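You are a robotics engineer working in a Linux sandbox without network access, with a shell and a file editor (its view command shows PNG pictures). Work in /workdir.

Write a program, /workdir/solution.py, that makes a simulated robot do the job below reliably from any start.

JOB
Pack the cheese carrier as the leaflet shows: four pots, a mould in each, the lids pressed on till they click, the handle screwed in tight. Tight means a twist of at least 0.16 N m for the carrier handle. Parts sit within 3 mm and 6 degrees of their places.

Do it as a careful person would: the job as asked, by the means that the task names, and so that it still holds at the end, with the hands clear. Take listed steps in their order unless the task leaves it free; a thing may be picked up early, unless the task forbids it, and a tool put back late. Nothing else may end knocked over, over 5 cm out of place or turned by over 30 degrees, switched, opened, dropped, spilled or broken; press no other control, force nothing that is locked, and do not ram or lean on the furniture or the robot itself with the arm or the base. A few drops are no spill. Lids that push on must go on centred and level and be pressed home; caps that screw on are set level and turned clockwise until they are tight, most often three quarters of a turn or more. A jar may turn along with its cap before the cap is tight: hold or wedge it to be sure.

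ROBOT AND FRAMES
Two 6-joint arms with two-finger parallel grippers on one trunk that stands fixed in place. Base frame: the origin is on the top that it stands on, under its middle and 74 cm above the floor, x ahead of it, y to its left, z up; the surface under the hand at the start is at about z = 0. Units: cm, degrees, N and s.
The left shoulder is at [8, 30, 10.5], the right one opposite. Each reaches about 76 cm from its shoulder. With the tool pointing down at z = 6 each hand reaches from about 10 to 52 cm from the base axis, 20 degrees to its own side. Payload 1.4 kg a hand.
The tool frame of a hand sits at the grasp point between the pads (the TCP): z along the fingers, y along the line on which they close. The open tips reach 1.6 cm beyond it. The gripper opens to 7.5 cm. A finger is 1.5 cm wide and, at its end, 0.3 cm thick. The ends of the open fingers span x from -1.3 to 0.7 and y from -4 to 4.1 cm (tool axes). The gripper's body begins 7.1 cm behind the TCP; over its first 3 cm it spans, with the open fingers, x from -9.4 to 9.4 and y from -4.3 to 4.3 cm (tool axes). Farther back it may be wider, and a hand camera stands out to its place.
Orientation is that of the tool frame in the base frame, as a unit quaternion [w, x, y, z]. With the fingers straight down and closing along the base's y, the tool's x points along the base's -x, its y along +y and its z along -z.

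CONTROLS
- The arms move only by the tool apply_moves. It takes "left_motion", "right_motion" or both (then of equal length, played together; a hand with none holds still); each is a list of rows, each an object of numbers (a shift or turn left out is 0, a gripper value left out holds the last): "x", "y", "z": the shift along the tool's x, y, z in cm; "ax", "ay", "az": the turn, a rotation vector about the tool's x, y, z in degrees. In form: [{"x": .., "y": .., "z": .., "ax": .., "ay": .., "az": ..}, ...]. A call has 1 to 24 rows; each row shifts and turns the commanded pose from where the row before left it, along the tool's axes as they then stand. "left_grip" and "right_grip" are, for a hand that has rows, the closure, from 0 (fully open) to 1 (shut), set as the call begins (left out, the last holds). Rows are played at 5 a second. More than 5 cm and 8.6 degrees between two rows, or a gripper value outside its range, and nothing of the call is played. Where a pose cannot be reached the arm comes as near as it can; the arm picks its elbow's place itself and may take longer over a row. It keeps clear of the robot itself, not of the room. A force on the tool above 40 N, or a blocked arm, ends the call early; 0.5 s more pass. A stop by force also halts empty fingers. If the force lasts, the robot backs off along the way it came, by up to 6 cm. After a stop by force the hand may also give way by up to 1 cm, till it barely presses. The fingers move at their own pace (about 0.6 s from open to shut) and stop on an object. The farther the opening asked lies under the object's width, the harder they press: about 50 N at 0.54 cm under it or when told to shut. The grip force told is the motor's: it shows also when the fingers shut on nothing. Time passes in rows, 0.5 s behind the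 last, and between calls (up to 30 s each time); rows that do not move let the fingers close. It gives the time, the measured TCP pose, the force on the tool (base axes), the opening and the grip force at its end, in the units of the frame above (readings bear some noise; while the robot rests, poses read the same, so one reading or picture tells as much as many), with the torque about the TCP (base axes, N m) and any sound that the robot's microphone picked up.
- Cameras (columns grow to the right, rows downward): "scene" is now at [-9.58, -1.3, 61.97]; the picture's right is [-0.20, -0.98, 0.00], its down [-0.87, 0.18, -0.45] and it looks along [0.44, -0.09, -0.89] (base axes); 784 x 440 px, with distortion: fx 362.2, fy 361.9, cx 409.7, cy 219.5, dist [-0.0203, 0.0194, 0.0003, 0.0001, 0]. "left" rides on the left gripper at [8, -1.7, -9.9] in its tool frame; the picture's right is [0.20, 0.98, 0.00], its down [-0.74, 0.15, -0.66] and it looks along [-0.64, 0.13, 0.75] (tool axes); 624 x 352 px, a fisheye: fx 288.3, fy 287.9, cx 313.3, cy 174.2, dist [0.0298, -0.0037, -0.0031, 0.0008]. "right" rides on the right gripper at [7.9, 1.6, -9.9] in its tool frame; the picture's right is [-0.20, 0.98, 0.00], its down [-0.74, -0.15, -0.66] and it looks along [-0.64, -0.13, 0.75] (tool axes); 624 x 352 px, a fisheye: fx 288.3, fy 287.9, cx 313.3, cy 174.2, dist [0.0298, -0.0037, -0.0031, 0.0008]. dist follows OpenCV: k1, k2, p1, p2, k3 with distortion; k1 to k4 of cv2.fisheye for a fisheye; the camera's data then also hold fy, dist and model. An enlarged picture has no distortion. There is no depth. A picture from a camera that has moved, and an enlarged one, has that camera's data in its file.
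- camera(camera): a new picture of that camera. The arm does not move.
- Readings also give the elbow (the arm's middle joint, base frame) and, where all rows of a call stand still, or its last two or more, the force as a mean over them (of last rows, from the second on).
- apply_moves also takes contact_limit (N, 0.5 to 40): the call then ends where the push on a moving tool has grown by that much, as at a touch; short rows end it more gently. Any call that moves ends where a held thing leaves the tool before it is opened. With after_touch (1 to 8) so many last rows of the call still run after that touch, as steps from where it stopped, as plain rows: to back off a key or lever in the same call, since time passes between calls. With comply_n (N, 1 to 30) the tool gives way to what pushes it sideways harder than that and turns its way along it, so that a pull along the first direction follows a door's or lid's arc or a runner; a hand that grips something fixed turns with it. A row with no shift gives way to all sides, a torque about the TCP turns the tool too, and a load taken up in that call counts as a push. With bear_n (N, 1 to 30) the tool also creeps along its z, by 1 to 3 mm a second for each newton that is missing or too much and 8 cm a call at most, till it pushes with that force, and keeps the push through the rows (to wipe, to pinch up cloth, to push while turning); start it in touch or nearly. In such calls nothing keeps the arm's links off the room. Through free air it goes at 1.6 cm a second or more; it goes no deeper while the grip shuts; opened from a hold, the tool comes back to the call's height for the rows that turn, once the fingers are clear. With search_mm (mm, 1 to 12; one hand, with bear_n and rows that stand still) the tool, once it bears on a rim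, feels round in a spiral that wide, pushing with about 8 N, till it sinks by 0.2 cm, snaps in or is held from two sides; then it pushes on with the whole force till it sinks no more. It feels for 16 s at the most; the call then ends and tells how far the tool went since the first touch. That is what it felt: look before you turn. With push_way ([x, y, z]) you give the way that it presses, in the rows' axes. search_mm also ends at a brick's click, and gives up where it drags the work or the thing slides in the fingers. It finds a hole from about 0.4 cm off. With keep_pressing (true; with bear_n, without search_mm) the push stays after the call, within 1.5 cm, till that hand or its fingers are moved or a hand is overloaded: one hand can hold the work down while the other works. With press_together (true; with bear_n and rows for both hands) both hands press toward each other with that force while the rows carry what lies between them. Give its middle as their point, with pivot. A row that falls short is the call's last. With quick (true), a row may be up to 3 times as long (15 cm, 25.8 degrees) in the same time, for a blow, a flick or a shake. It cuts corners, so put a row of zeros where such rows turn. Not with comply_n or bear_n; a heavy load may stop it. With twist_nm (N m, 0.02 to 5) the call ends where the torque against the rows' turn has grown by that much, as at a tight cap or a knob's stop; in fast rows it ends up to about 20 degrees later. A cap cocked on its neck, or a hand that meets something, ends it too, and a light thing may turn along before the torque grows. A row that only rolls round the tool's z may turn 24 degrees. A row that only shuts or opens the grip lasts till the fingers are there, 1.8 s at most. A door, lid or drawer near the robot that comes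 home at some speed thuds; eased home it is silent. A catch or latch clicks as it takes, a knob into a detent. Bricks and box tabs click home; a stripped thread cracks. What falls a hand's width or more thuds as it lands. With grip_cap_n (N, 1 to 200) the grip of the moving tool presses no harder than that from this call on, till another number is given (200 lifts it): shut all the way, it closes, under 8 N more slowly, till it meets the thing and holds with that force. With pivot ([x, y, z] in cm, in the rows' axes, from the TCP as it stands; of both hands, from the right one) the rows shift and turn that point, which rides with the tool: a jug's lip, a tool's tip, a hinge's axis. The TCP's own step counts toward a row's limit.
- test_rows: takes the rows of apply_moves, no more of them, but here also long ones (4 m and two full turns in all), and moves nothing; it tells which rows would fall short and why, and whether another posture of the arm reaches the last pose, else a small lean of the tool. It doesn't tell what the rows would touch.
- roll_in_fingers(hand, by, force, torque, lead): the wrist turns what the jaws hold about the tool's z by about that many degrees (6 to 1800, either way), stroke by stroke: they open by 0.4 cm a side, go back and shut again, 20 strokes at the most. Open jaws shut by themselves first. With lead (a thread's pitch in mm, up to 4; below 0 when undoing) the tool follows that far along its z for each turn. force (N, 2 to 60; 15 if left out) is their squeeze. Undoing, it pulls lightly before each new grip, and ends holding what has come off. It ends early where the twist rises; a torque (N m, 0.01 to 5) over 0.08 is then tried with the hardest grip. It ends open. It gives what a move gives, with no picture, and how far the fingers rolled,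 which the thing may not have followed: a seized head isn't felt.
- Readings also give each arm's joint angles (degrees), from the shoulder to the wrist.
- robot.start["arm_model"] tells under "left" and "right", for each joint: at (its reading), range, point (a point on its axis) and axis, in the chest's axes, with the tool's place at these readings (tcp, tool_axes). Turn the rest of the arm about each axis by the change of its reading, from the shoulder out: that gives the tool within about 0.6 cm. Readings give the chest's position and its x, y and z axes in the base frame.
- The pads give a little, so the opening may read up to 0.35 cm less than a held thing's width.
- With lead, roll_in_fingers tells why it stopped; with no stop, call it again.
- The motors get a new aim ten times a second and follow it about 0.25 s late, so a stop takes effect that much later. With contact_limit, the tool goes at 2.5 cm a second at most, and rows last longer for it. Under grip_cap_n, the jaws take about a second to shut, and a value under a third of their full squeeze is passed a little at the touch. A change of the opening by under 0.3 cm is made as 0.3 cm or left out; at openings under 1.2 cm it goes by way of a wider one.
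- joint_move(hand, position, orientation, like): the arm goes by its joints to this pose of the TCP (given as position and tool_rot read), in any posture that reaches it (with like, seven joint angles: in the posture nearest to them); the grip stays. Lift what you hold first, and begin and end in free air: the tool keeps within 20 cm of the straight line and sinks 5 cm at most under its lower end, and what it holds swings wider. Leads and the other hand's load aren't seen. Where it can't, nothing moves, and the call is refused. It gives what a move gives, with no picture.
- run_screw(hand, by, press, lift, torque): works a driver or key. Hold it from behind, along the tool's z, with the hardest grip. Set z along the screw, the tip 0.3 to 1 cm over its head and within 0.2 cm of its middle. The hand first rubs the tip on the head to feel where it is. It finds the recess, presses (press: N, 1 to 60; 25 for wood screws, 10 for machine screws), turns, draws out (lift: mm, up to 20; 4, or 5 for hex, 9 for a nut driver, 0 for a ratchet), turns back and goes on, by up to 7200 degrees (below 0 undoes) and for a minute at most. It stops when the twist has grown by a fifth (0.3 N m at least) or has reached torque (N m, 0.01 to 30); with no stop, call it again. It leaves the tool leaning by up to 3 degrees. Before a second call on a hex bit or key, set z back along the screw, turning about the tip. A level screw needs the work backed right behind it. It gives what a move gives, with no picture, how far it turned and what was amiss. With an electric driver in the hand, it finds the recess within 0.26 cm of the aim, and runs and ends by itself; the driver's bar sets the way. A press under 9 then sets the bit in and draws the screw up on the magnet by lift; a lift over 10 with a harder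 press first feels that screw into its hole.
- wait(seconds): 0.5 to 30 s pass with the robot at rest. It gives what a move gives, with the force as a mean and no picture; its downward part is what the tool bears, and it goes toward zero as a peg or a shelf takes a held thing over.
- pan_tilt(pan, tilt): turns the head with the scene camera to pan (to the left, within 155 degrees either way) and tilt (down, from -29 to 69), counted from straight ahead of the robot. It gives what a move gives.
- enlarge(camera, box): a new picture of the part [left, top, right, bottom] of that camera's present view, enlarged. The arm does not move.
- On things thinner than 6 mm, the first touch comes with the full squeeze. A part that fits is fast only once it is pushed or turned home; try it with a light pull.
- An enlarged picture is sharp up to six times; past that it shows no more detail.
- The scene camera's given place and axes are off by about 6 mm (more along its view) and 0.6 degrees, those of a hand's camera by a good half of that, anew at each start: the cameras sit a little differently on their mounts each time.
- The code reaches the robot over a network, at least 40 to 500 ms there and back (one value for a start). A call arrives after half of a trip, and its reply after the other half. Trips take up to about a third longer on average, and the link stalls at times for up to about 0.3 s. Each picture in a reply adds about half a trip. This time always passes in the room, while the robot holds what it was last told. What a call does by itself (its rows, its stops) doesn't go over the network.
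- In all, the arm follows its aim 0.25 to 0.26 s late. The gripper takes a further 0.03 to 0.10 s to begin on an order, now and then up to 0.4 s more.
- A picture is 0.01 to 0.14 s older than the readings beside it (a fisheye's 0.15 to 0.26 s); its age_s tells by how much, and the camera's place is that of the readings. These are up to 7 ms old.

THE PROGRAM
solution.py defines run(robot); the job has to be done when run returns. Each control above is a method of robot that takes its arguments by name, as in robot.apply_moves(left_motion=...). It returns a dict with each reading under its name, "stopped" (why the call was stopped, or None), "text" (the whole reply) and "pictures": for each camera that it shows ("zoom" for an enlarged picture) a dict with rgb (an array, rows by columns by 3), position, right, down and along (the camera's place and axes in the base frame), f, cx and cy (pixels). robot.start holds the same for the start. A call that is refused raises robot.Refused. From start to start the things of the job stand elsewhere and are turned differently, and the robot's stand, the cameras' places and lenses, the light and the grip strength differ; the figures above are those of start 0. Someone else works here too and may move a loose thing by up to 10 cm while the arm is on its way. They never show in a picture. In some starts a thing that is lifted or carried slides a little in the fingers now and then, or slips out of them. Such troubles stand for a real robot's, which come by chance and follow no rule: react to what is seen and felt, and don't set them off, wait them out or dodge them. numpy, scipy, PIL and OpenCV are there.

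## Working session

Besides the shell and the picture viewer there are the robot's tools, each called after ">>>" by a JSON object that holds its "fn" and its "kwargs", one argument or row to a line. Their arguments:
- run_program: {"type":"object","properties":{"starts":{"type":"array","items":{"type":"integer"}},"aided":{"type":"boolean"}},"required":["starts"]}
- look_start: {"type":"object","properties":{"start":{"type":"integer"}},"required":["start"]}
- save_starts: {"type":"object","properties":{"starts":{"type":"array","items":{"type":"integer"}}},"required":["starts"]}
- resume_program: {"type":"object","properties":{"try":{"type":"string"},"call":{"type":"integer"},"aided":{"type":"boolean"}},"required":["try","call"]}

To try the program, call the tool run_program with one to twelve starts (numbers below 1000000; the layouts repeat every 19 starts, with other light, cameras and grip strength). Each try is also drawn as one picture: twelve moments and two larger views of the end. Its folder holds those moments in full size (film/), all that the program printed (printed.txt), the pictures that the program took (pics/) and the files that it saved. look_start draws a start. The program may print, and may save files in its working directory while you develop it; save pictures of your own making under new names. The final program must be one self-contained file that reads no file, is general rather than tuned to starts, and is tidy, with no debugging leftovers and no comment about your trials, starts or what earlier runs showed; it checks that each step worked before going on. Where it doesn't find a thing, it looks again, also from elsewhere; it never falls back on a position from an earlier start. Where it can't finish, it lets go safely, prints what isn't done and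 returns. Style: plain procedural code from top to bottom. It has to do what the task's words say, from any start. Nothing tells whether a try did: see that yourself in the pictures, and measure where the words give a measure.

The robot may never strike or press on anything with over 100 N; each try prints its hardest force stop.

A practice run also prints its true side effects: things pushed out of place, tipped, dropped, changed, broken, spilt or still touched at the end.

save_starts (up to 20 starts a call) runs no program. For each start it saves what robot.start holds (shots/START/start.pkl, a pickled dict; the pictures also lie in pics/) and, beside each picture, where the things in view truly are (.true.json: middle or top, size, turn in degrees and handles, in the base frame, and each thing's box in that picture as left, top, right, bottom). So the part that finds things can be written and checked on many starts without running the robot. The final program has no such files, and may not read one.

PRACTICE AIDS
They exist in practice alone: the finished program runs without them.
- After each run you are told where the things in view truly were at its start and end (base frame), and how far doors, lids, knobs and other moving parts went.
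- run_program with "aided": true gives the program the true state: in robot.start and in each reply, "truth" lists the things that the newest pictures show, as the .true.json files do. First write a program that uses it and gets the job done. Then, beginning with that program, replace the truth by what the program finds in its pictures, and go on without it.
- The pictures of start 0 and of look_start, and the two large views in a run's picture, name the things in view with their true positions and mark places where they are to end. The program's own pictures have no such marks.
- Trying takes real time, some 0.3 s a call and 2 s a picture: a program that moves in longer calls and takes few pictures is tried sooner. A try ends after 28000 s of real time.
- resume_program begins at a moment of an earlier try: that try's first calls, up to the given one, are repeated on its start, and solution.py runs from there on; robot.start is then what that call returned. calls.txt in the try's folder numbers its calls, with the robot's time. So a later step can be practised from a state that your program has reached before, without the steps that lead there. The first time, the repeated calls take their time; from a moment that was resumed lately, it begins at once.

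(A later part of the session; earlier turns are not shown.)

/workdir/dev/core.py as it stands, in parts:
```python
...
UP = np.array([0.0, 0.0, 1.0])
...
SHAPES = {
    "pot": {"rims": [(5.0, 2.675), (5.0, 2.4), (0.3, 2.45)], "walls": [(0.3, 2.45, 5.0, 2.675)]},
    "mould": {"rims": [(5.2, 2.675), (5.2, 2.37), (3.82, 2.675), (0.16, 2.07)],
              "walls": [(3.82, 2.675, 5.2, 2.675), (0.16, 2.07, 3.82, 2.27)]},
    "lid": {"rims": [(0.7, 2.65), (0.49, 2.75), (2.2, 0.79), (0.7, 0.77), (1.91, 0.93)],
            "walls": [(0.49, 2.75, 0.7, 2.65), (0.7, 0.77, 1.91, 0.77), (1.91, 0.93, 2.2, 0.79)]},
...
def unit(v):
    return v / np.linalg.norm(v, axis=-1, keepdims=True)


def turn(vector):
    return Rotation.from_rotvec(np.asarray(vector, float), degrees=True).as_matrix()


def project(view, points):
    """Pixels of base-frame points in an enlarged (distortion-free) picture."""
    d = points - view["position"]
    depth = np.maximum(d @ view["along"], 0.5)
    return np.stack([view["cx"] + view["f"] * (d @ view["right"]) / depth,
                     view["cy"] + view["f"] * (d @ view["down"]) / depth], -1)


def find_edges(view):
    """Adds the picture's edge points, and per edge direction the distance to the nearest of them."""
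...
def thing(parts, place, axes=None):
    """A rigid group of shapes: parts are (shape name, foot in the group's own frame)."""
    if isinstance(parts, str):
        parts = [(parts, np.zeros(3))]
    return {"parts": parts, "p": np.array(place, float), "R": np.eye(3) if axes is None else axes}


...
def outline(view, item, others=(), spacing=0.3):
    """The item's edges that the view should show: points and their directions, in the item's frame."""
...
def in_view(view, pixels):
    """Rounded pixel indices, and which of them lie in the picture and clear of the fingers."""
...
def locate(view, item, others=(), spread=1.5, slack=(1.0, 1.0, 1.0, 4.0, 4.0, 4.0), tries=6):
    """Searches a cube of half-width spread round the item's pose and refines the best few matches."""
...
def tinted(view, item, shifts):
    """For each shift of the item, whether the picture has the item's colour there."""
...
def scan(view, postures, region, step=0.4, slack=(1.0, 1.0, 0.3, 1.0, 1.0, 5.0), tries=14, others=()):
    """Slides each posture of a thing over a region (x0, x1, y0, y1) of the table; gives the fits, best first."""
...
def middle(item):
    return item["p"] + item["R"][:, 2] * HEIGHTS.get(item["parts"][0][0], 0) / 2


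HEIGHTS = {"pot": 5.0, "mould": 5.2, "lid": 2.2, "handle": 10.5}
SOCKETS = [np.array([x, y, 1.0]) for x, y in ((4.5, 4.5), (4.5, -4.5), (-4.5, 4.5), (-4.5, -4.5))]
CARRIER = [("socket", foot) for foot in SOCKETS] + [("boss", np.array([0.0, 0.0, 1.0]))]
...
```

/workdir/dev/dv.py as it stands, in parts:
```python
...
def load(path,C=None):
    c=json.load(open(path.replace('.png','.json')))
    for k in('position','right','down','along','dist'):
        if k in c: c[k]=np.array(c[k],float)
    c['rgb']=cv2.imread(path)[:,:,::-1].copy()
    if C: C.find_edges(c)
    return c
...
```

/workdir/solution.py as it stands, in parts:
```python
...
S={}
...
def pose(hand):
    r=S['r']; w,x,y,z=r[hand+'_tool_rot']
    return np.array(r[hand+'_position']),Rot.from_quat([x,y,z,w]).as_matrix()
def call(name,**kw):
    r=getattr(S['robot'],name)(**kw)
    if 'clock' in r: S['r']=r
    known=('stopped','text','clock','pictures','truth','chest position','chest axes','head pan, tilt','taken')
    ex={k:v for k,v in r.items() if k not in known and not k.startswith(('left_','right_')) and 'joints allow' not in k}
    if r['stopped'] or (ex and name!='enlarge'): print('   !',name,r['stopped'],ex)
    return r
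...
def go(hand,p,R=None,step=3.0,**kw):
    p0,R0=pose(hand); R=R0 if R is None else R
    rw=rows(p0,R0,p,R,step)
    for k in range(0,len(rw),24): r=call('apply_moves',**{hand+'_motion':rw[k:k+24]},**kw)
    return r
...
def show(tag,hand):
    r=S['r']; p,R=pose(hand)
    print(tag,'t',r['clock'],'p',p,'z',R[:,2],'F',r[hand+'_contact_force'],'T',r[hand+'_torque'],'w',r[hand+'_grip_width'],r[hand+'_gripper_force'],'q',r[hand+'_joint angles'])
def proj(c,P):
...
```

```bash
cd /workdir/dev; cat > arm.py <<'EOF'


# ---------------------------------------------------------------- arms

state = {}
SIDE = {"left": 1, "right": -1}
JOINTS = (0, 1, 3, 4, 5, 6)
OPEN = 7.5
# One finger as balls (x, y from its pad, z, radius) and as slices (z, front x, back x, thickness).
FINGER_BALLS = np.array([(0.05, 0.15, 1.3, 0.35), (-0.3, 0.25, 0.0, 0.55), (-1.0, 0.4, -2.0, 1.0), (-0.3, 1.0, -4.7, 1.2),
                         (-4.2, 0.8, -5.0, 1.2), (-8.0, 0.8, -7.0, 1.4)])
FINGER_SLICES = ((1.7, 0.5, -0.45, 0.35), (-0.7, 0.65, -2.3, 0.65), (-6.3, 1.0, -7.0, 2.3))


class Trouble(Exception):
    """A step did not work out and may be tried again."""


def call(name, **arguments):
    reply = getattr(state["robot"], name)(**arguments)
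    if "clock" in reply:
        state["reading"] = reply
    dbg_call(name, arguments, reply)  #D
    return reply


def reading(hand, name):
    return np.array(state["reading"][hand + "_" + name], float)


def read_axes(hand):
    return Rotation.from_quat(np.roll(reading(hand, "tool_rot"), -1)).as_matrix()


def pose(hand):
    """The TCP's place, and the tool's axes corrected by what its camera has shown of the true upright."""
    return reading(hand, "position"), read_axes(hand) @ state[hand]["skew"]


def leaning(heading, lean):
    """Tool axes with the fingers closing level, pointing down and by lean degrees toward the heading."""
    return turn([0, 0, heading]) @ turn([0, -lean, 0]) @ np.diag([-1.0, 1.0, -1.0])


def heading_of(axes):
    return np.degrees(np.arctan2(-axes[0, 1], axes[1, 1]))


def between(a, b):
    """The shortest turn that takes direction a to direction b."""
    return Rotation.align_vectors([b], [a])[0].as_matrix()


def arm_foot(hand):
    return np.array(state["model"][hand]["point"][0][:2]) + state["chest"][:2]


def bearing(hand, place):
    d = place[:2] - arm_foot(hand)
    return np.degrees(np.arctan2(d[1], d[0]))


def around(hand, outward, distance, height):
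    a = np.radians(SIDE[hand] * outward)
    return np.append(arm_foot(hand) + distance * np.array([np.cos(a), np.sin(a)]), height)


def joint_room(hand, place, axes):
    """Degrees left to the nearest joint limit, or to a stretched elbow, at this pose; negative if out of reach."""
    model = state["model"][hand]
    points = np.array(model["point"])[JOINTS,] + state["chest"]
    axles, rest = np.array(model["axis"])[JOINTS,], np.array(model["at"])[JOINTS,]
    limits = np.array(model["range"])[JOINTS,]
    limits[2, 0] = 40.0
    axes = axes @ state[hand]["skew"].T
    swing = bearing(hand, place)
    roll = (heading_of(axes) - swing + 180) % 360 - 180
    angles = np.array([swing * axles[0, 2], 15.0, 90.0, 50.0, 90.0, np.clip(roll, -110, 110) * SIDE[hand]])
    for _ in range(25):
        spin, shift, lines = np.eye(3), np.zeros(3), []
        for point, axle, angle in zip(points, axles, angles - rest):
            lines.append((spin @ point + shift, spin @ axle))
            step = turn(axle * angle)
            spin, shift = spin @ step, shift + spin @ (point - step @ point)
        tcp = spin @ (model["tcp"] + state["chest"]) + shift
        off = Rotation.from_matrix(axes @ np.array(model["tool_axes"]) @ spin.T).as_rotvec()
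        error = np.append(place - tcp, 20 * off)
        if np.linalg.norm(error) < 0.1:
            return float(np.minimum(angles - limits[:, 0], limits[:, 1] - angles).min())
        jacobian = np.array([np.append(np.cross(axle, tcp - point), 20 * axle) for point, axle in lines]).T
        step = np.degrees(np.linalg.solve(jacobian.T @ jacobian + 0.5 * np.eye(6), jacobian.T @ error))
        angles += step * min(1.0, 30 / np.abs(step).max())
    return -90.0


def move(hand, *poses, pace=3.0, swing=8.0, rest=0, **options):
    """Moves the TCP straight through the poses, at most pace cm and swing degrees a row, then rests some rows."""
    place, axes, rows = reading(hand, "position"), read_axes(hand), []
    for goal, goal_axes in poses:
        way = goal - place
        spin = Rotation.from_matrix(axes.T @ goal_axes @ state[hand]["skew"].T).as_rotvec(degrees=True)
        count = int(max(1, np.ceil(np.linalg.norm(way) / pace), np.ceil(np.linalg.norm(spin) / swing)))
        for _ in range(count):
            rows.append(dict(zip(("x", "y", "z", "ax", "ay", "az"), np.append(way @ axes, spin) / count)))
            axes = axes @ turn(spin / count)
        place = goal
    rows = [{key: float(value) for key, value in row.items()} for row in rows] + [{"z": 0.0}] * rest
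    for first in range(0, len(rows), 24):
        reply = call("apply_moves", **{hand + "_motion": rows[first:first + 24]}, **options)
        if reply["stopped"]:
            break
    return reply


def settle(hand, place, axes, within=0.08, tries=3):
    """Takes out what friction left of the last move."""
    for _ in range(tries):
        now, now_axes = pose(hand)
        if np.linalg.norm(now - place) < within and Rotation.from_matrix(now_axes.T @ axes).magnitude() < 0.02:
            return
        move(hand, (place, axes))


def set_jaws(hand, width, force=200):
    closure = {hand + "_grip": float(np.clip(1 - width / OPEN, 0, 1))}
    call("apply_moves", **{hand + "_motion": [{"z": 0.0}]}, **closure, grip_cap_n=force)


def in_hand(hand, item):
    """The item's pose in the tool frame."""
    place, axes = pose(hand)
    return dict(item, p=(item["p"] - place) @ axes, R=axes.T @ item["R"])


def at_tool(item, place, axes):
    """The base-frame pose of an item given in the tool frame."""
    return dict(item, p=place + axes @ item["p"], R=axes @ item["R"])


def obstacles(skip=None):
    """What stands on the table, as upright posts (x, y, radius, top)."""
    posts = [(*arm_foot(hand), 5.5, 16.0) for hand in SIDE] + [(*state["chest"][:2], 6.0, 60.0)]
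    items = [item for items in state["loose"].values() for item in items] + [packed()]
    for item in items:
        if skip is None or np.linalg.norm(middle(item) - middle(skip)) > 3:
            for name, foot in item["parts"]:
                for z0, r0, z1, r1 in SHAPES[name]["walls"]:
                    for z in (z0, z1) if item["R"][2, 2] < 0.9 else (z1,):
                        x, y, top = item["p"] + item["R"] @ (foot + z * UP)
                        posts.append((x, y, max(r0, r1), top + max(r0, r1) * np.hypot(*item["R"][:2, 2])))
    return np.array(posts)


def clearance(hand, place, axes, width, posts):
    """The least gap between the posts and the fingers, the hand's camera or what the hand holds."""
    finger = FINGER_BALLS + [0, width / 2, 0, 0]
    balls = [finger, finger * [1, -1, 1, 1], [(8.3, -1.7 * SIDE[hand], -10.3, 1.9)]]
    held = state[hand]["held"]
    if held:
        a = np.linspace(0, 2 * np.pi, 8, endpoint=False)
        for height, radius in SHAPES[held["parts"][0][0]]["rims"]:
            rim = np.c_[radius * np.cos(a), radius * np.sin(a), 0 * a + height]
            balls.append(np.c_[rim @ held["R"].T + held["p"], 0 * a + 0.2])
    balls = np.vstack(balls)
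    centres = balls[:, :3] @ axes.T + place
    beside = np.linalg.norm(centres[:, None, :2] - posts[:, :2], axis=2) - posts[:, 2]
    above = centres[:, 2:] - posts[:, 3]
    gaps = np.hypot(np.maximum(beside, 0), np.maximum(above, 0)) + np.minimum(np.maximum(beside, above), 0)
    return float((gaps.min(1) - balls[:, 3]).min())


def blend(start, end, share):
    spin = Rotation.from_matrix(start[1].T @ end[1]).as_rotvec(degrees=True)
    return start[0] + share * (end[0] - start[0]), start[1] @ turn(share * spin)


def travel(hand, place, axes, **options):
    """Goes to a pose up, across and down, just high enough to clear what stands between."""
    start, width, posts = pose(hand), float(reading(hand, "grip_width")), obstacles()
    posts = posts[posts[:, 3] < 15]
    first, last = bearing(hand, start[0]), bearing(hand, place)
    rolls = [(heading_of(a) - b + 180) % 360 - 180 for a, b in ((start[1], first), (axes, last))]
    leans = [turn([0, 0, -heading_of(a)]) @ a for a in (start[1], axes)]
    nearest = min(np.linalg.norm(p[:2] - arm_foot(hand)) for p in (start[0], place))
    route = []
    for share in np.linspace(0, 1, 9):
        spot, lean = blend((start[0], leans[0]), (place, leans[1]), share)
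        out = spot[:2] - arm_foot(hand)
        spot[:2] = arm_foot(hand) + unit(out) * max(np.linalg.norm(out), min(nearest, 24.0))
        route.append((spot, turn([0, 0, first + share * (last - first) + np.interp(share, (0, 1), rolls)]) @ lean))
    for height in np.arange(min(start[0][2], place[2]), 22.0, 0.7):
        lifted = [(np.append(spot[:2], max(height, spot[2])), a) for spot, a in route]
        checks = [blend(a, b, share) for a, b in zip(lifted, lifted[1:]) for share in (0.33, 0.67, 1.0)]
        if min(clearance(hand, *check, width, posts) for check in checks) > 1.3:
            break
    far = np.linalg.norm(place[:2] - start[0][:2]) > 24 or abs(rolls[1] - rolls[0]) > 60
    stops = lifted[::1 if far else 2]
    reply = move(hand, *([stops[0]] * 2 if stops[0][0][2] > start[0][2] + 0.3 else []), *stops[1:], (place, axes),
                 pace=4.0, **options)
    if reply["stopped"]:
        raise Trouble("the move was cut short: " + str(reply["stopped"]))


def park(hand, outward=30, distance=21):
    place = around(hand, outward, distance, 16.0)
    travel(hand, place, leaning(bearing(hand, place), 10))


# ---------------------------------------------------------------- cameras

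def survey(target, half_width):
    """An enlarged picture by the head camera that covers half_width cm to each side of the target."""
    sight = np.asarray(target, float) - state["head"]["position"]
    pan = np.degrees(np.arctan2(sight[1], sight[0]))
    tilt = np.degrees(np.arctan2(-sight[2], np.hypot(sight[0], sight[1])))
    call("pan_tilt", pan=float(pan), tilt=float(min(tilt, 68.0)))
    head = state["head"]
    half = min(head["f"] * half_width / np.linalg.norm(sight), 360.0)
    box = [head["cx"] - half, head["cy"] - 0.56 * half, head["cx"] + half, head["cy"] + 0.56 * half]
    view = dict(call("enlarge", camera="scene", box=[int(edge) for edge in box])["pictures"]["zoom"])
    find_edges(view)
    return view


def look(hand, box=(150, 0, 470, 200)):
    """An enlarged picture by a hand's camera, placed by the corrected tool pose, with the fingers masked."""
    view = dict(call("enlarge", camera=hand, box=list(box))["pictures"]["zoom"])
    find_edges(view)
    arm, width = state[hand], float(reading(hand, "grip_width"))
    place, axes = pose(hand)
    view["position"] = (view["position"] - place) @ read_axes(hand)
    for key in ("right", "down", "along"):
        view[key] = view[key] @ read_axes(hand)
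    dbg("mount", view["position"], view["along"])  #D
    if width > OPEN - 0.1 and len(arm["mounts"]) < 5:
        tips = locate(view, thing("fingers", np.zeros(3)), spread=1.1, slack=(0.4, 0.4, 0.4, 0.2, 0.2, 0.2), tries=10)
        dbg("tips", tips["p"], tips["fit"])  #D
        if tips["fit"] > 0.55:
            arm["mounts"].append(tips["p"])
    if arm["mounts"]:
        view["position"] = view["position"] - np.median(arm["mounts"], axis=0)
    covered = np.zeros(view["clear"].shape, np.uint8)
    for side in (-1, 1):
        slices = [[(x, side * (width / 2 + y), z) for x in (front, back) for y in (0, thick)]
                  for z, front, back, thick in FINGER_SLICES]
        for near, far in zip(slices, slices[1:]):
            cv2.fillConvexPoly(covered, cv2.convexHull(project(view, np.array(near + far)).astype(np.int32)), 1)
    view["clear"] = cv2.dilate(covered, np.ones((9, 9), np.uint8)) == 0
    view["position"] = place + axes @ view["position"]
    for key in ("right", "down", "along"):
        view[key] = axes @ view[key]
    return view


def level(hand, view, upright):
    """Corrects the hand's tilt, and its picture's, so that a thing known to stand upright does; gives that thing."""
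    place, axes = pose(hand)
    fix = between(upright["R"][:, 2], UP)
    state[hand]["skew"] = state[hand]["skew"] @ axes.T @ fix @ axes
    view["position"] = place + fix @ (view["position"] - place)
    for key in ("right", "down", "along"):
        view[key] = fix @ view[key]
    dbg("level", Rotation.from_matrix(fix).as_rotvec(degrees=True), "skew", Rotation.from_matrix(state[hand]["skew"]).as_rotvec(degrees=True))  #D
    return dict(upright, p=place + fix @ (upright["p"] - place), R=fix @ upright["R"])
EOF
cat > job.py <<'EOF'


# ---------------------------------------------------------------- pots, moulds and lids

# Per part: its hand, the height at which it is gripped and the spot of the pad that goes there, the width it has
# there, the opening to come with, the squeeze, its foot's height in the carrier and how deep it goes into its seat.
PARTS = {
    "pot": dict(hand="left", grip=4.0, pad=(0.0, 0, 0.3), width=5.35, opening=6.8, force=20, seat=0.0, depth=1.6),
    "mould": dict(hand="right", grip=4.65, pad=(0.05, 0, 0.95), width=5.35, opening=6.8, force=20, seat=1.18, depth=3.82),
    "lid": dict(hand="right", grip=1.9, pad=(0.05, 0, 0.9), width=1.85, opening=3.6, force=30, seat=5.89, depth=0.49),
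}
BELOW = {"pot": "socket", "mould": "pot", "lid": "mould"}


def packed(carrier=None):
    """The carrier with all that has been put into it."""
    inside = [(name, SOCKETS[k] + PARTS[name]["seat"] * UP) for name, k in state["placed"]]
    return dict(carrier or state["carrier"], parts=CARRIER + inside)


def seat_of(carrier, name, socket):
    return carrier["p"] + carrier["R"] @ (SOCKETS[socket] + PARTS[name]["seat"] * UP)


def find_carrier():
    known = state["carrier"]
    centre = known["p"] if known else np.array([30.0, 0.0, 0.0])
    reach = 15 if known else 35
    base = np.degrees(np.arctan2(known["R"][1, 0], known["R"][0, 0])) if known else 0
    postures = [packed(thing(CARRIER, np.zeros(3), turn([0, 0, base + a]))) for a in range(-42, 45, 6)]
    view = survey(centre, reach + 6)
    found = scan(view, postures, (centre[0] - 15, centre[0] + 15, centre[1] - reach, centre[1] + reach), 0.5, tries=5)
    dbg_show("carrier", view, found[:1])  #D
    if not found or found[0]["fit"] < 0.5:
        raise Trouble("the carrier is not to be seen")
    heading = np.degrees(np.arctan2(found[0]["R"][1, 0], found[0]["R"][0, 0]))
    sight = found[0]["p"] - view["position"]
    state["carrier"] = thing(CARRIER, view["position"] - sight * view["position"][2] / sight[2], turn([0, 0, heading]))
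    for hand in SIDE:
        state[hand]["carrier"] = state["carrier"]


def find_loose(names):
    """Looks over one side of the table with the head camera and notes the loose parts that it shows."""
    side = SIDE[PARTS[names[0]]["hand"]]
    centre = state["carrier"]["p"] * [0, 1, 0] + [31, 24 * side, 0]
    view = survey(centre, 32)
    region = (8, 48, centre[1] - 30, centre[1] + 30)
    for name in names:
        left = 4 - sum(kind == name for kind, _ in state["placed"])
        seen = [item for item in scan(view, [thing(name, 0.5 * UP)], region, others=[packed()])
                if np.abs((item["p"] - state["carrier"]["p"]) @ state["carrier"]["R"]).max() > 9]
        dbg_show("loose_" + name, view, seen)  #D
        seen = [thing(name, item["p"]) for item in seen if item["fit"] > 0.62][:left]
        unseen = [old for old in state["loose"][name] if all(np.linalg.norm(old["p"] - new["p"]) > 4 for new in seen)]
        state["loose"][name] = (seen + unseen)[:left]


def grasp_pose(item, heading, lean, above=0.0):
    part, axes = PARTS[item["parts"][0][0]], leaning(heading, lean)
    return item["p"] + (part["grip"] + above) * UP - axes @ part["pad"], axes


def choose_heading(hand, item, lean, heights, posts):
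    """The heading for gripping the item there that leaves most room, and whether the arm reaches it."""
    name, options = item["parts"][0][0], []
    for roll in (0, 15, -15, 30, -30, 45, -45, 60, -60):
        heading = bearing(hand, item["p"]) + roll
        gap = clearance(hand, *grasp_pose(item, heading, lean), PARTS[name]["opening"], posts)
        options.append((min(gap, 1.6) - abs(roll) / 100, heading))
    for _, heading in sorted(options, reverse=True):
        if all(joint_room(hand, *grasp_pose(item, heading, lean, above)) > 7 for above in heights):
            return heading
    return None


def plan(hand, item, socket):
    """The least lean, and the two headings, with which the hand both takes the item and sets it in the socket."""
    name = item["parts"][0][0]
    target = thing(name, seat_of(state[hand]["carrier"], name, socket))
    for lean in range(15, 55, 5):
        onto = choose_heading(hand, target, lean, (0.0, PARTS[name]["depth"] + 3.0), obstacles()[:3])
        take = onto is not None and choose_heading(hand, item, lean, (0.0, 8.0), obstacles(item))
        if onto is not None and take is not None:
            return lean, take, onto
    raise Trouble("the " + name + " or its place is out of reach")


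def sight(hand, item, spread):
    """Finds a standing part in the hand's own picture."""
    view = look(hand)
    found = locate(view, item, spread=spread)
    dbg_show("sight", view, [found])  #D
    if found["fit"] < 0.55 or not tinted(view, found, np.zeros((1, 3)))[0]:
        raise Trouble("the " + item["parts"][0][0] + " is not where it was seen")
    return level(hand, view, found)


def take(hand, item, heading, lean):
    name = item["parts"][0][0]
    part = PARTS[name]
    clear = HEIGHTS[name] - part["grip"] + 1.7 - part["pad"][2]
    travel(hand, *grasp_pose(item, heading, lean, clear + 2.5), rest=1, **{hand + "_grip": 0.0})
    item = sight(hand, item, 2.2)
    hover = grasp_pose(item, heading, lean, clear + 0.6)
    move(hand, hover, rest=1, **{hand + "_grip": 1 - part["opening"] / OPEN})
    item = sight(hand, item, 0.8)
    grasp = grasp_pose(item, heading, lean)
    if move(hand, grasp_pose(item, heading, lean, clear), grasp, pace=1.0, contact_limit=14)["stopped"]:
        move(hand, hover)
        raise Trouble("the fingers met something on the way down")
    settle(hand, *grasp, within=0.12, tries=2)
    held = in_hand(hand, item)
    dbg("grasp error", pose(hand)[0] - grasp[0], held["p"])  #D
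    set_jaws(hand, 0, part["force"])
    if abs(reading(hand, "grip_width") - part["width"] + 0.15) > 0.55:
        set_jaws(hand, part["opening"])
        move(hand, hover)
        raise Trouble("the fingers did not close on the " + name)
    state[hand]["held"] = held
    state["loose"][name] = [other for other in state["loose"][name] if np.linalg.norm(other["p"] - item["p"]) > 4]


def sight_seat(hand, name, socket, spread):
    """Finds the held part and its seat in one picture; gives the seat's foot and updates the held pose."""
    view = look(hand)
    held = locate(view, at_tool(state[hand]["held"], *pose(hand)), spread=0.8, slack=(1, 1, 1, 6, 6, 6))
    state[hand]["held"] = in_hand(hand, held)
    carrier = locate(view, packed(state[hand]["carrier"]), [held], spread=spread, slack=(1, 1, 1, 3, 3, 3))
    dbg_show("seat", view, [held, carrier])  #D
    if held["fit"] < 0.5 or carrier["fit"] < 0.4:
        raise Trouble("the held part or the carrier is not where it should be")
    carrier = state[hand]["carrier"] = level(hand, view, carrier)
    held = at_tool(state[hand]["held"], *pose(hand))
    if name == "pot":
        return seat_of(carrier, name, socket)
    below = thing(BELOW[name], seat_of(carrier, BELOW[name], socket))
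    rest = dict(carrier, parts=[p for p in carrier["parts"] if p[0] != BELOW[name] or
                                np.linalg.norm(p[1][:2] - SOCKETS[socket][:2]) > 1])
    rest["parts"] = [p for p in rest["parts"] if p[0] != "pot" or name != "lid" or
                     np.linalg.norm(p[1][:2] - SOCKETS[socket][:2]) > 1]
    found = locate(view, below, [held, rest], spread=0.4, slack=(0.3, 0.3, 0.08, 0.5, 0.5, 0.5))
    dbg_show("below", view, [found], [held, rest])  #D
    dbg("below off", found["p"] - below["p"])  #D
    if found["fit"] > 0.45:
        below = found
    return below["p"] + (PARTS[name]["seat"] - PARTS[BELOW[name]]["seat"]) * UP


def holding_at(hand, foot, axes=None):
    """The tool pose, nearest to the given axes, that holds the part upright with its foot at this place."""
    held = state[hand]["held"]
    axes = pose(hand)[1] if axes is None else axes
    axes = between(axes @ held["R"][:, 2], UP) @ axes
    return foot - axes @ held["p"], axes


def insert(hand, name, socket, heading, lean):
    part = PARTS[name]
    seat = seat_of(state[hand]["carrier"], name, socket)
    travel(hand, *holding_at(hand, seat + (part["depth"] + 2.2) * UP, leaning(heading, lean)), rest=1)
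    seat = sight_seat(hand, name, socket, 2.0)
    for _ in range(3):
        hover = holding_at(hand, seat + (part["depth"] + 0.7) * UP)
        move(hand, hover, pace=1.5)
        settle(hand, *hover)
        seat = sight_seat(hand, name, socket, 0.6)
        held = at_tool(state[hand]["held"], *pose(hand))
        dbg("hover error", held["p"] - seat - (part["depth"] + 0.7) * UP, held["R"][:2, 2] * 57.3)  #D
        if np.linalg.norm((held["p"] - seat)[:2]) < 0.25:
            break
    mouth = holding_at(hand, seat + (part["depth"] + 0.25) * UP)
    move(hand, mouth)
    settle(hand, *mouth, within=0.06)
    goal = holding_at(hand, seat - 0.1 * UP, mouth[1])
    dbg("mouth error", pose(hand)[0] - mouth[0])  #D
    move(hand, goal, pace=0.6, contact_limit=12)
    dbg("seat error", pose(hand)[0] - goal[0])  #D
    if name == "lid":
        down = -read_axes(hand)[2]
        for force in (12, 22):
            call("apply_moves", **{hand + "_motion": [{"z": 0.0}] * 6}, bear_n=force, push_way=[float(v) for v in down])
            dbg("press error", pose(hand)[0] - goal[0])  #D
    set_jaws(hand, part["opening"])
    state[hand]["held"] = None
    place, axes = pose(hand)
    move(hand, (place + 3.5 * UP, axes), pace=1.5, rest=1)
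    view = look(hand)
    carrier = level(hand, view, locate(view, packed(state[hand]["carrier"]), [thing(name, seat)], spread=0.8))
    found = locate(view, thing(name, seat_of(carrier, name, socket)), [packed(carrier)], spread=0.8)
    dbg_show("check", view, [found, carrier])  #D
    dbg("CHECK", name, found["p"] - seat_of(carrier, name, socket), found["R"][:2, 2] * 57.3)  #D
    state["placed"].append((name, socket))


def pack(name):
    hand = PARTS[name]["hand"]
    far_first = sorted(range(4), key=lambda k: -np.linalg.norm(seat_of(state["carrier"], name, k)[:2] - arm_foot(hand)))
    for socket in far_first:
        find_loose(["pot"] if name == "pot" else ["mould", "lid"] if name == "mould" else ["lid"])
        if not state["loose"][name]:
            park(hand)
            find_loose([name])
        item = min(state["loose"][name], key=lambda c: np.linalg.norm(c["p"] - state["carrier"]["p"]))
        lean, take_heading, onto_heading = plan(hand, item, socket)
        dbg("PLAN", name, socket, item["p"], lean, take_heading, onto_heading)  #D
        take(hand, item, take_heading, lean)
        insert(hand, name, socket, onto_heading, lean)
        dbg_save(name + str(socket))  #D


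def run(robot):
    start = robot.start
    state.update(robot=robot, reading=start, carrier=None, placed=[], loose={"pot": [], "mould": [], "lid": []})
    if not dbg_load():  #D
        state.update(model=start["arm_model"], chest=np.array(start["chest position"]), head=start["pictures"]["scene"])
        for hand in SIDE:
            state[hand] = {"skew": np.eye(3), "mounts": [], "held": None}
        find_carrier()
    pack("pot")
    park("left")
    pack("mould")
    pack("lid")
    park("right")
EOF
cat > dbg.py <<'EOF'


import pickle, time, os  #D
np.set_printoptions(precision=2, suppress=True, linewidth=200)  #D
DBG = {"n": 0, "t": time.time(), "pic": 0}  #D
def dbg(*a):  #D
    print("   ", *[round(x, 2) if isinstance(x, float) else x for x in a])  #D
def dbg_call(name, args, r):  #D
    DBG["n"] += 1  #D
    known = ("stopped", "text", "clock", "pictures", "truth", "chest position", "chest axes", "head pan, tilt", "taken")  #D
    extra = {k: v for k, v in r.items() if k not in known and not k.startswith(("left_", "right_")) and "joints allow" not in k}  #D
    if name in ("enlarge", "pan_tilt"):  #D
        return  #D
    hand = args.get("hand") or ("left" if "left_motion" in args else "right")  #D
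    opts = {k: (len(v) if k.endswith("motion") else np.round(v, 2) if not isinstance(v, str) else v) for k, v in args.items()}  #D
    print(f"#{DBG['n']} t={r.get('clock')} w={time.time()-DBG['t']:.0f}", name if name != "apply_moves" else "", " ".join(f"{k}={v}" for k, v in opts.items()), "->", r.get(hand + "_position"), "F", r.get(hand + "_contact_force"), "T", r.get(hand + "_torque"), "w", r.get(hand + "_grip_width"), r.get(hand + "_gripper_force"), ("STOP " + str(r["stopped"])) if r["stopped"] else "", extra or "")  #D
def dbg_show(tag, view, items, others=()):  #D
    im = view["rgb"].copy()  #D
    cols = [(255, 255, 0), (255, 0, 255), (0, 255, 255), (0, 255, 0)]  #D
    for i, it in enumerate(items):  #D
        P, _ = outline(view, it, [o for o in list(items) + list(others) if o is not it])  #D
        u, v, seen = in_view(view, project(view, P @ it["R"].T + it["p"]))  #D
        for a, b in zip(u[seen], v[seen]): im[b:b + 2, a:a + 2] = cols[i % 4]  #D
    cv2.putText(im, " ".join(f"{it.get('fit', 0):.2f}" for it in items), (5, im.shape[0] - 8), 0, 0.6, (0, 255, 0), 2)  #D
    cv2.imwrite(f"v{DBG['n']:03d}_{tag}.jpg", im[:, :, ::-1], [1, 85])  #D
    with open(f"v{DBG['n']:03d}_{tag}.pkl", "wb") as f:  #D
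        pickle.dump({"view": {k: view[k] for k in ("position", "right", "down", "along", "f", "cx", "cy")}, "png": cv2.imencode(".png", view["rgb"])[1], "clear": np.packbits(view["clear"]), "items": items, "others": list(others)}, f)  #D
    print(f"    v{DBG['n']}", tag, "; ".join(f"{it['p']} {it['R'][:, 2]} fit {it.get('fit', 0):.2f}/{it.get('count', 0)}" for it in items[:6]))  #D
def dbg_save(tag):  #D
    keep = {k: v for k, v in state.items() if k not in ("robot", "reading")}  #D
    keep["head"] = {k: v for k, v in keep["head"].items() if k != "rgb"}  #D
    pickle.dump(keep, open(f"state_{DBG['n']}.pkl", "wb"))  #D
    print("SAVED", tag, DBG["n"])  #D
def dbg_load():  #D
    if RESUME is None: return False  #D
    import base64  #D
    state.update(pickle.loads(base64.b64decode(RESUME[1]))); DBG["n"] = RESUME[0]  #D
    return True  #D
EOF
cat > build.py <<'EOF'
import sys,base64,re,os
os.chdir('/workdir/dev')
parts=[a for a in sys.argv[1:] if a.endswith('.py')] or ['job.py']
res=[a for a in sys.argv[1:] if a.endswith('.pkl')]
s=''.join(open(f).read() for f in ['core.py','dbg.py','arm.py']+parts)
r='None'
if res: r=repr((int(re.findall(r'state_(\d+)',res[0])[0]),base64.b64encode(open(res[0],'rb').read()).decode()))
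s+=f'RESUME = {r}  #D\n'
open('/workdir/solution.py','w').write(s)
EOF
python3 build.py; cat > t1.py <<'EOF'
import sys,pickle,time; sys.path.insert(0,'/workdir')
import solution as S, numpy as np, kin
st=pickle.load(open('../shots/0/start.pkl','rb'))
S.state.update(model=st['arm_model'],chest=np.array(st['chest position']),left={'skew':np.eye(3),'held':None},right={'skew':np.eye(3),'held':None})
for h in('left','right'):
    for hd,ln in((0,0),(60,20),(-90,-30),(100,-30),(-100,40)):
        p=np.array([30,30*S.SIDE[h],6.]); t=time.time(); print(h,hd,ln,round(S.joint_room(h,p,S.leaning(hd,ln)),1),round(time.time()-t,4),kin.ik(h,p,S.leaning(hd,ln))[0],S.heading_of(S.leaning(hd,ln)))
EOF
python3 t1.py
```

```text
left 0 0 27.4 0.003 [ -0.01   4.56 114.79  60.65  90.    -0.02] -0.0
left 60 20 35.0 0.0018 [  3.29  -9.63 127.34  53.   107.81  61.83] 59.99999999999999
left -90 -30 23.5 0.0017 [ 26.81   9.03 121.1   64.47 116.51 -59.74] -89.99999999999999
left 100 -30 28.1 0.0019 [-28.65   3.83 126.69  59.95  61.72  68.71] 100.0
left -100 40 -4.7 0.0013 [ -15.94    6.46  116.3    77.41   54.69 -122.42] -100.0
right 0 0 27.4 0.001 [  0.03   4.54 114.82  60.64  89.99   0.03] -0.0
right 60 20 35.0 0.0019 [ -3.3   -9.66 127.38  52.99  72.18 -61.84] 59.99999999999999
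right -90 -30 23.5 0.0012 [-26.79   9.03 121.11  64.45  63.48  59.77] -89.99999999999999
right 100 -30 28.1 0.0016 [ 28.64   3.79 126.71  59.96 118.28 -68.72] 100.0
right -100 40 -4.7 0.0012 [ 15.94   6.48 116.28  77.4  125.3  122.43] -100.0
```

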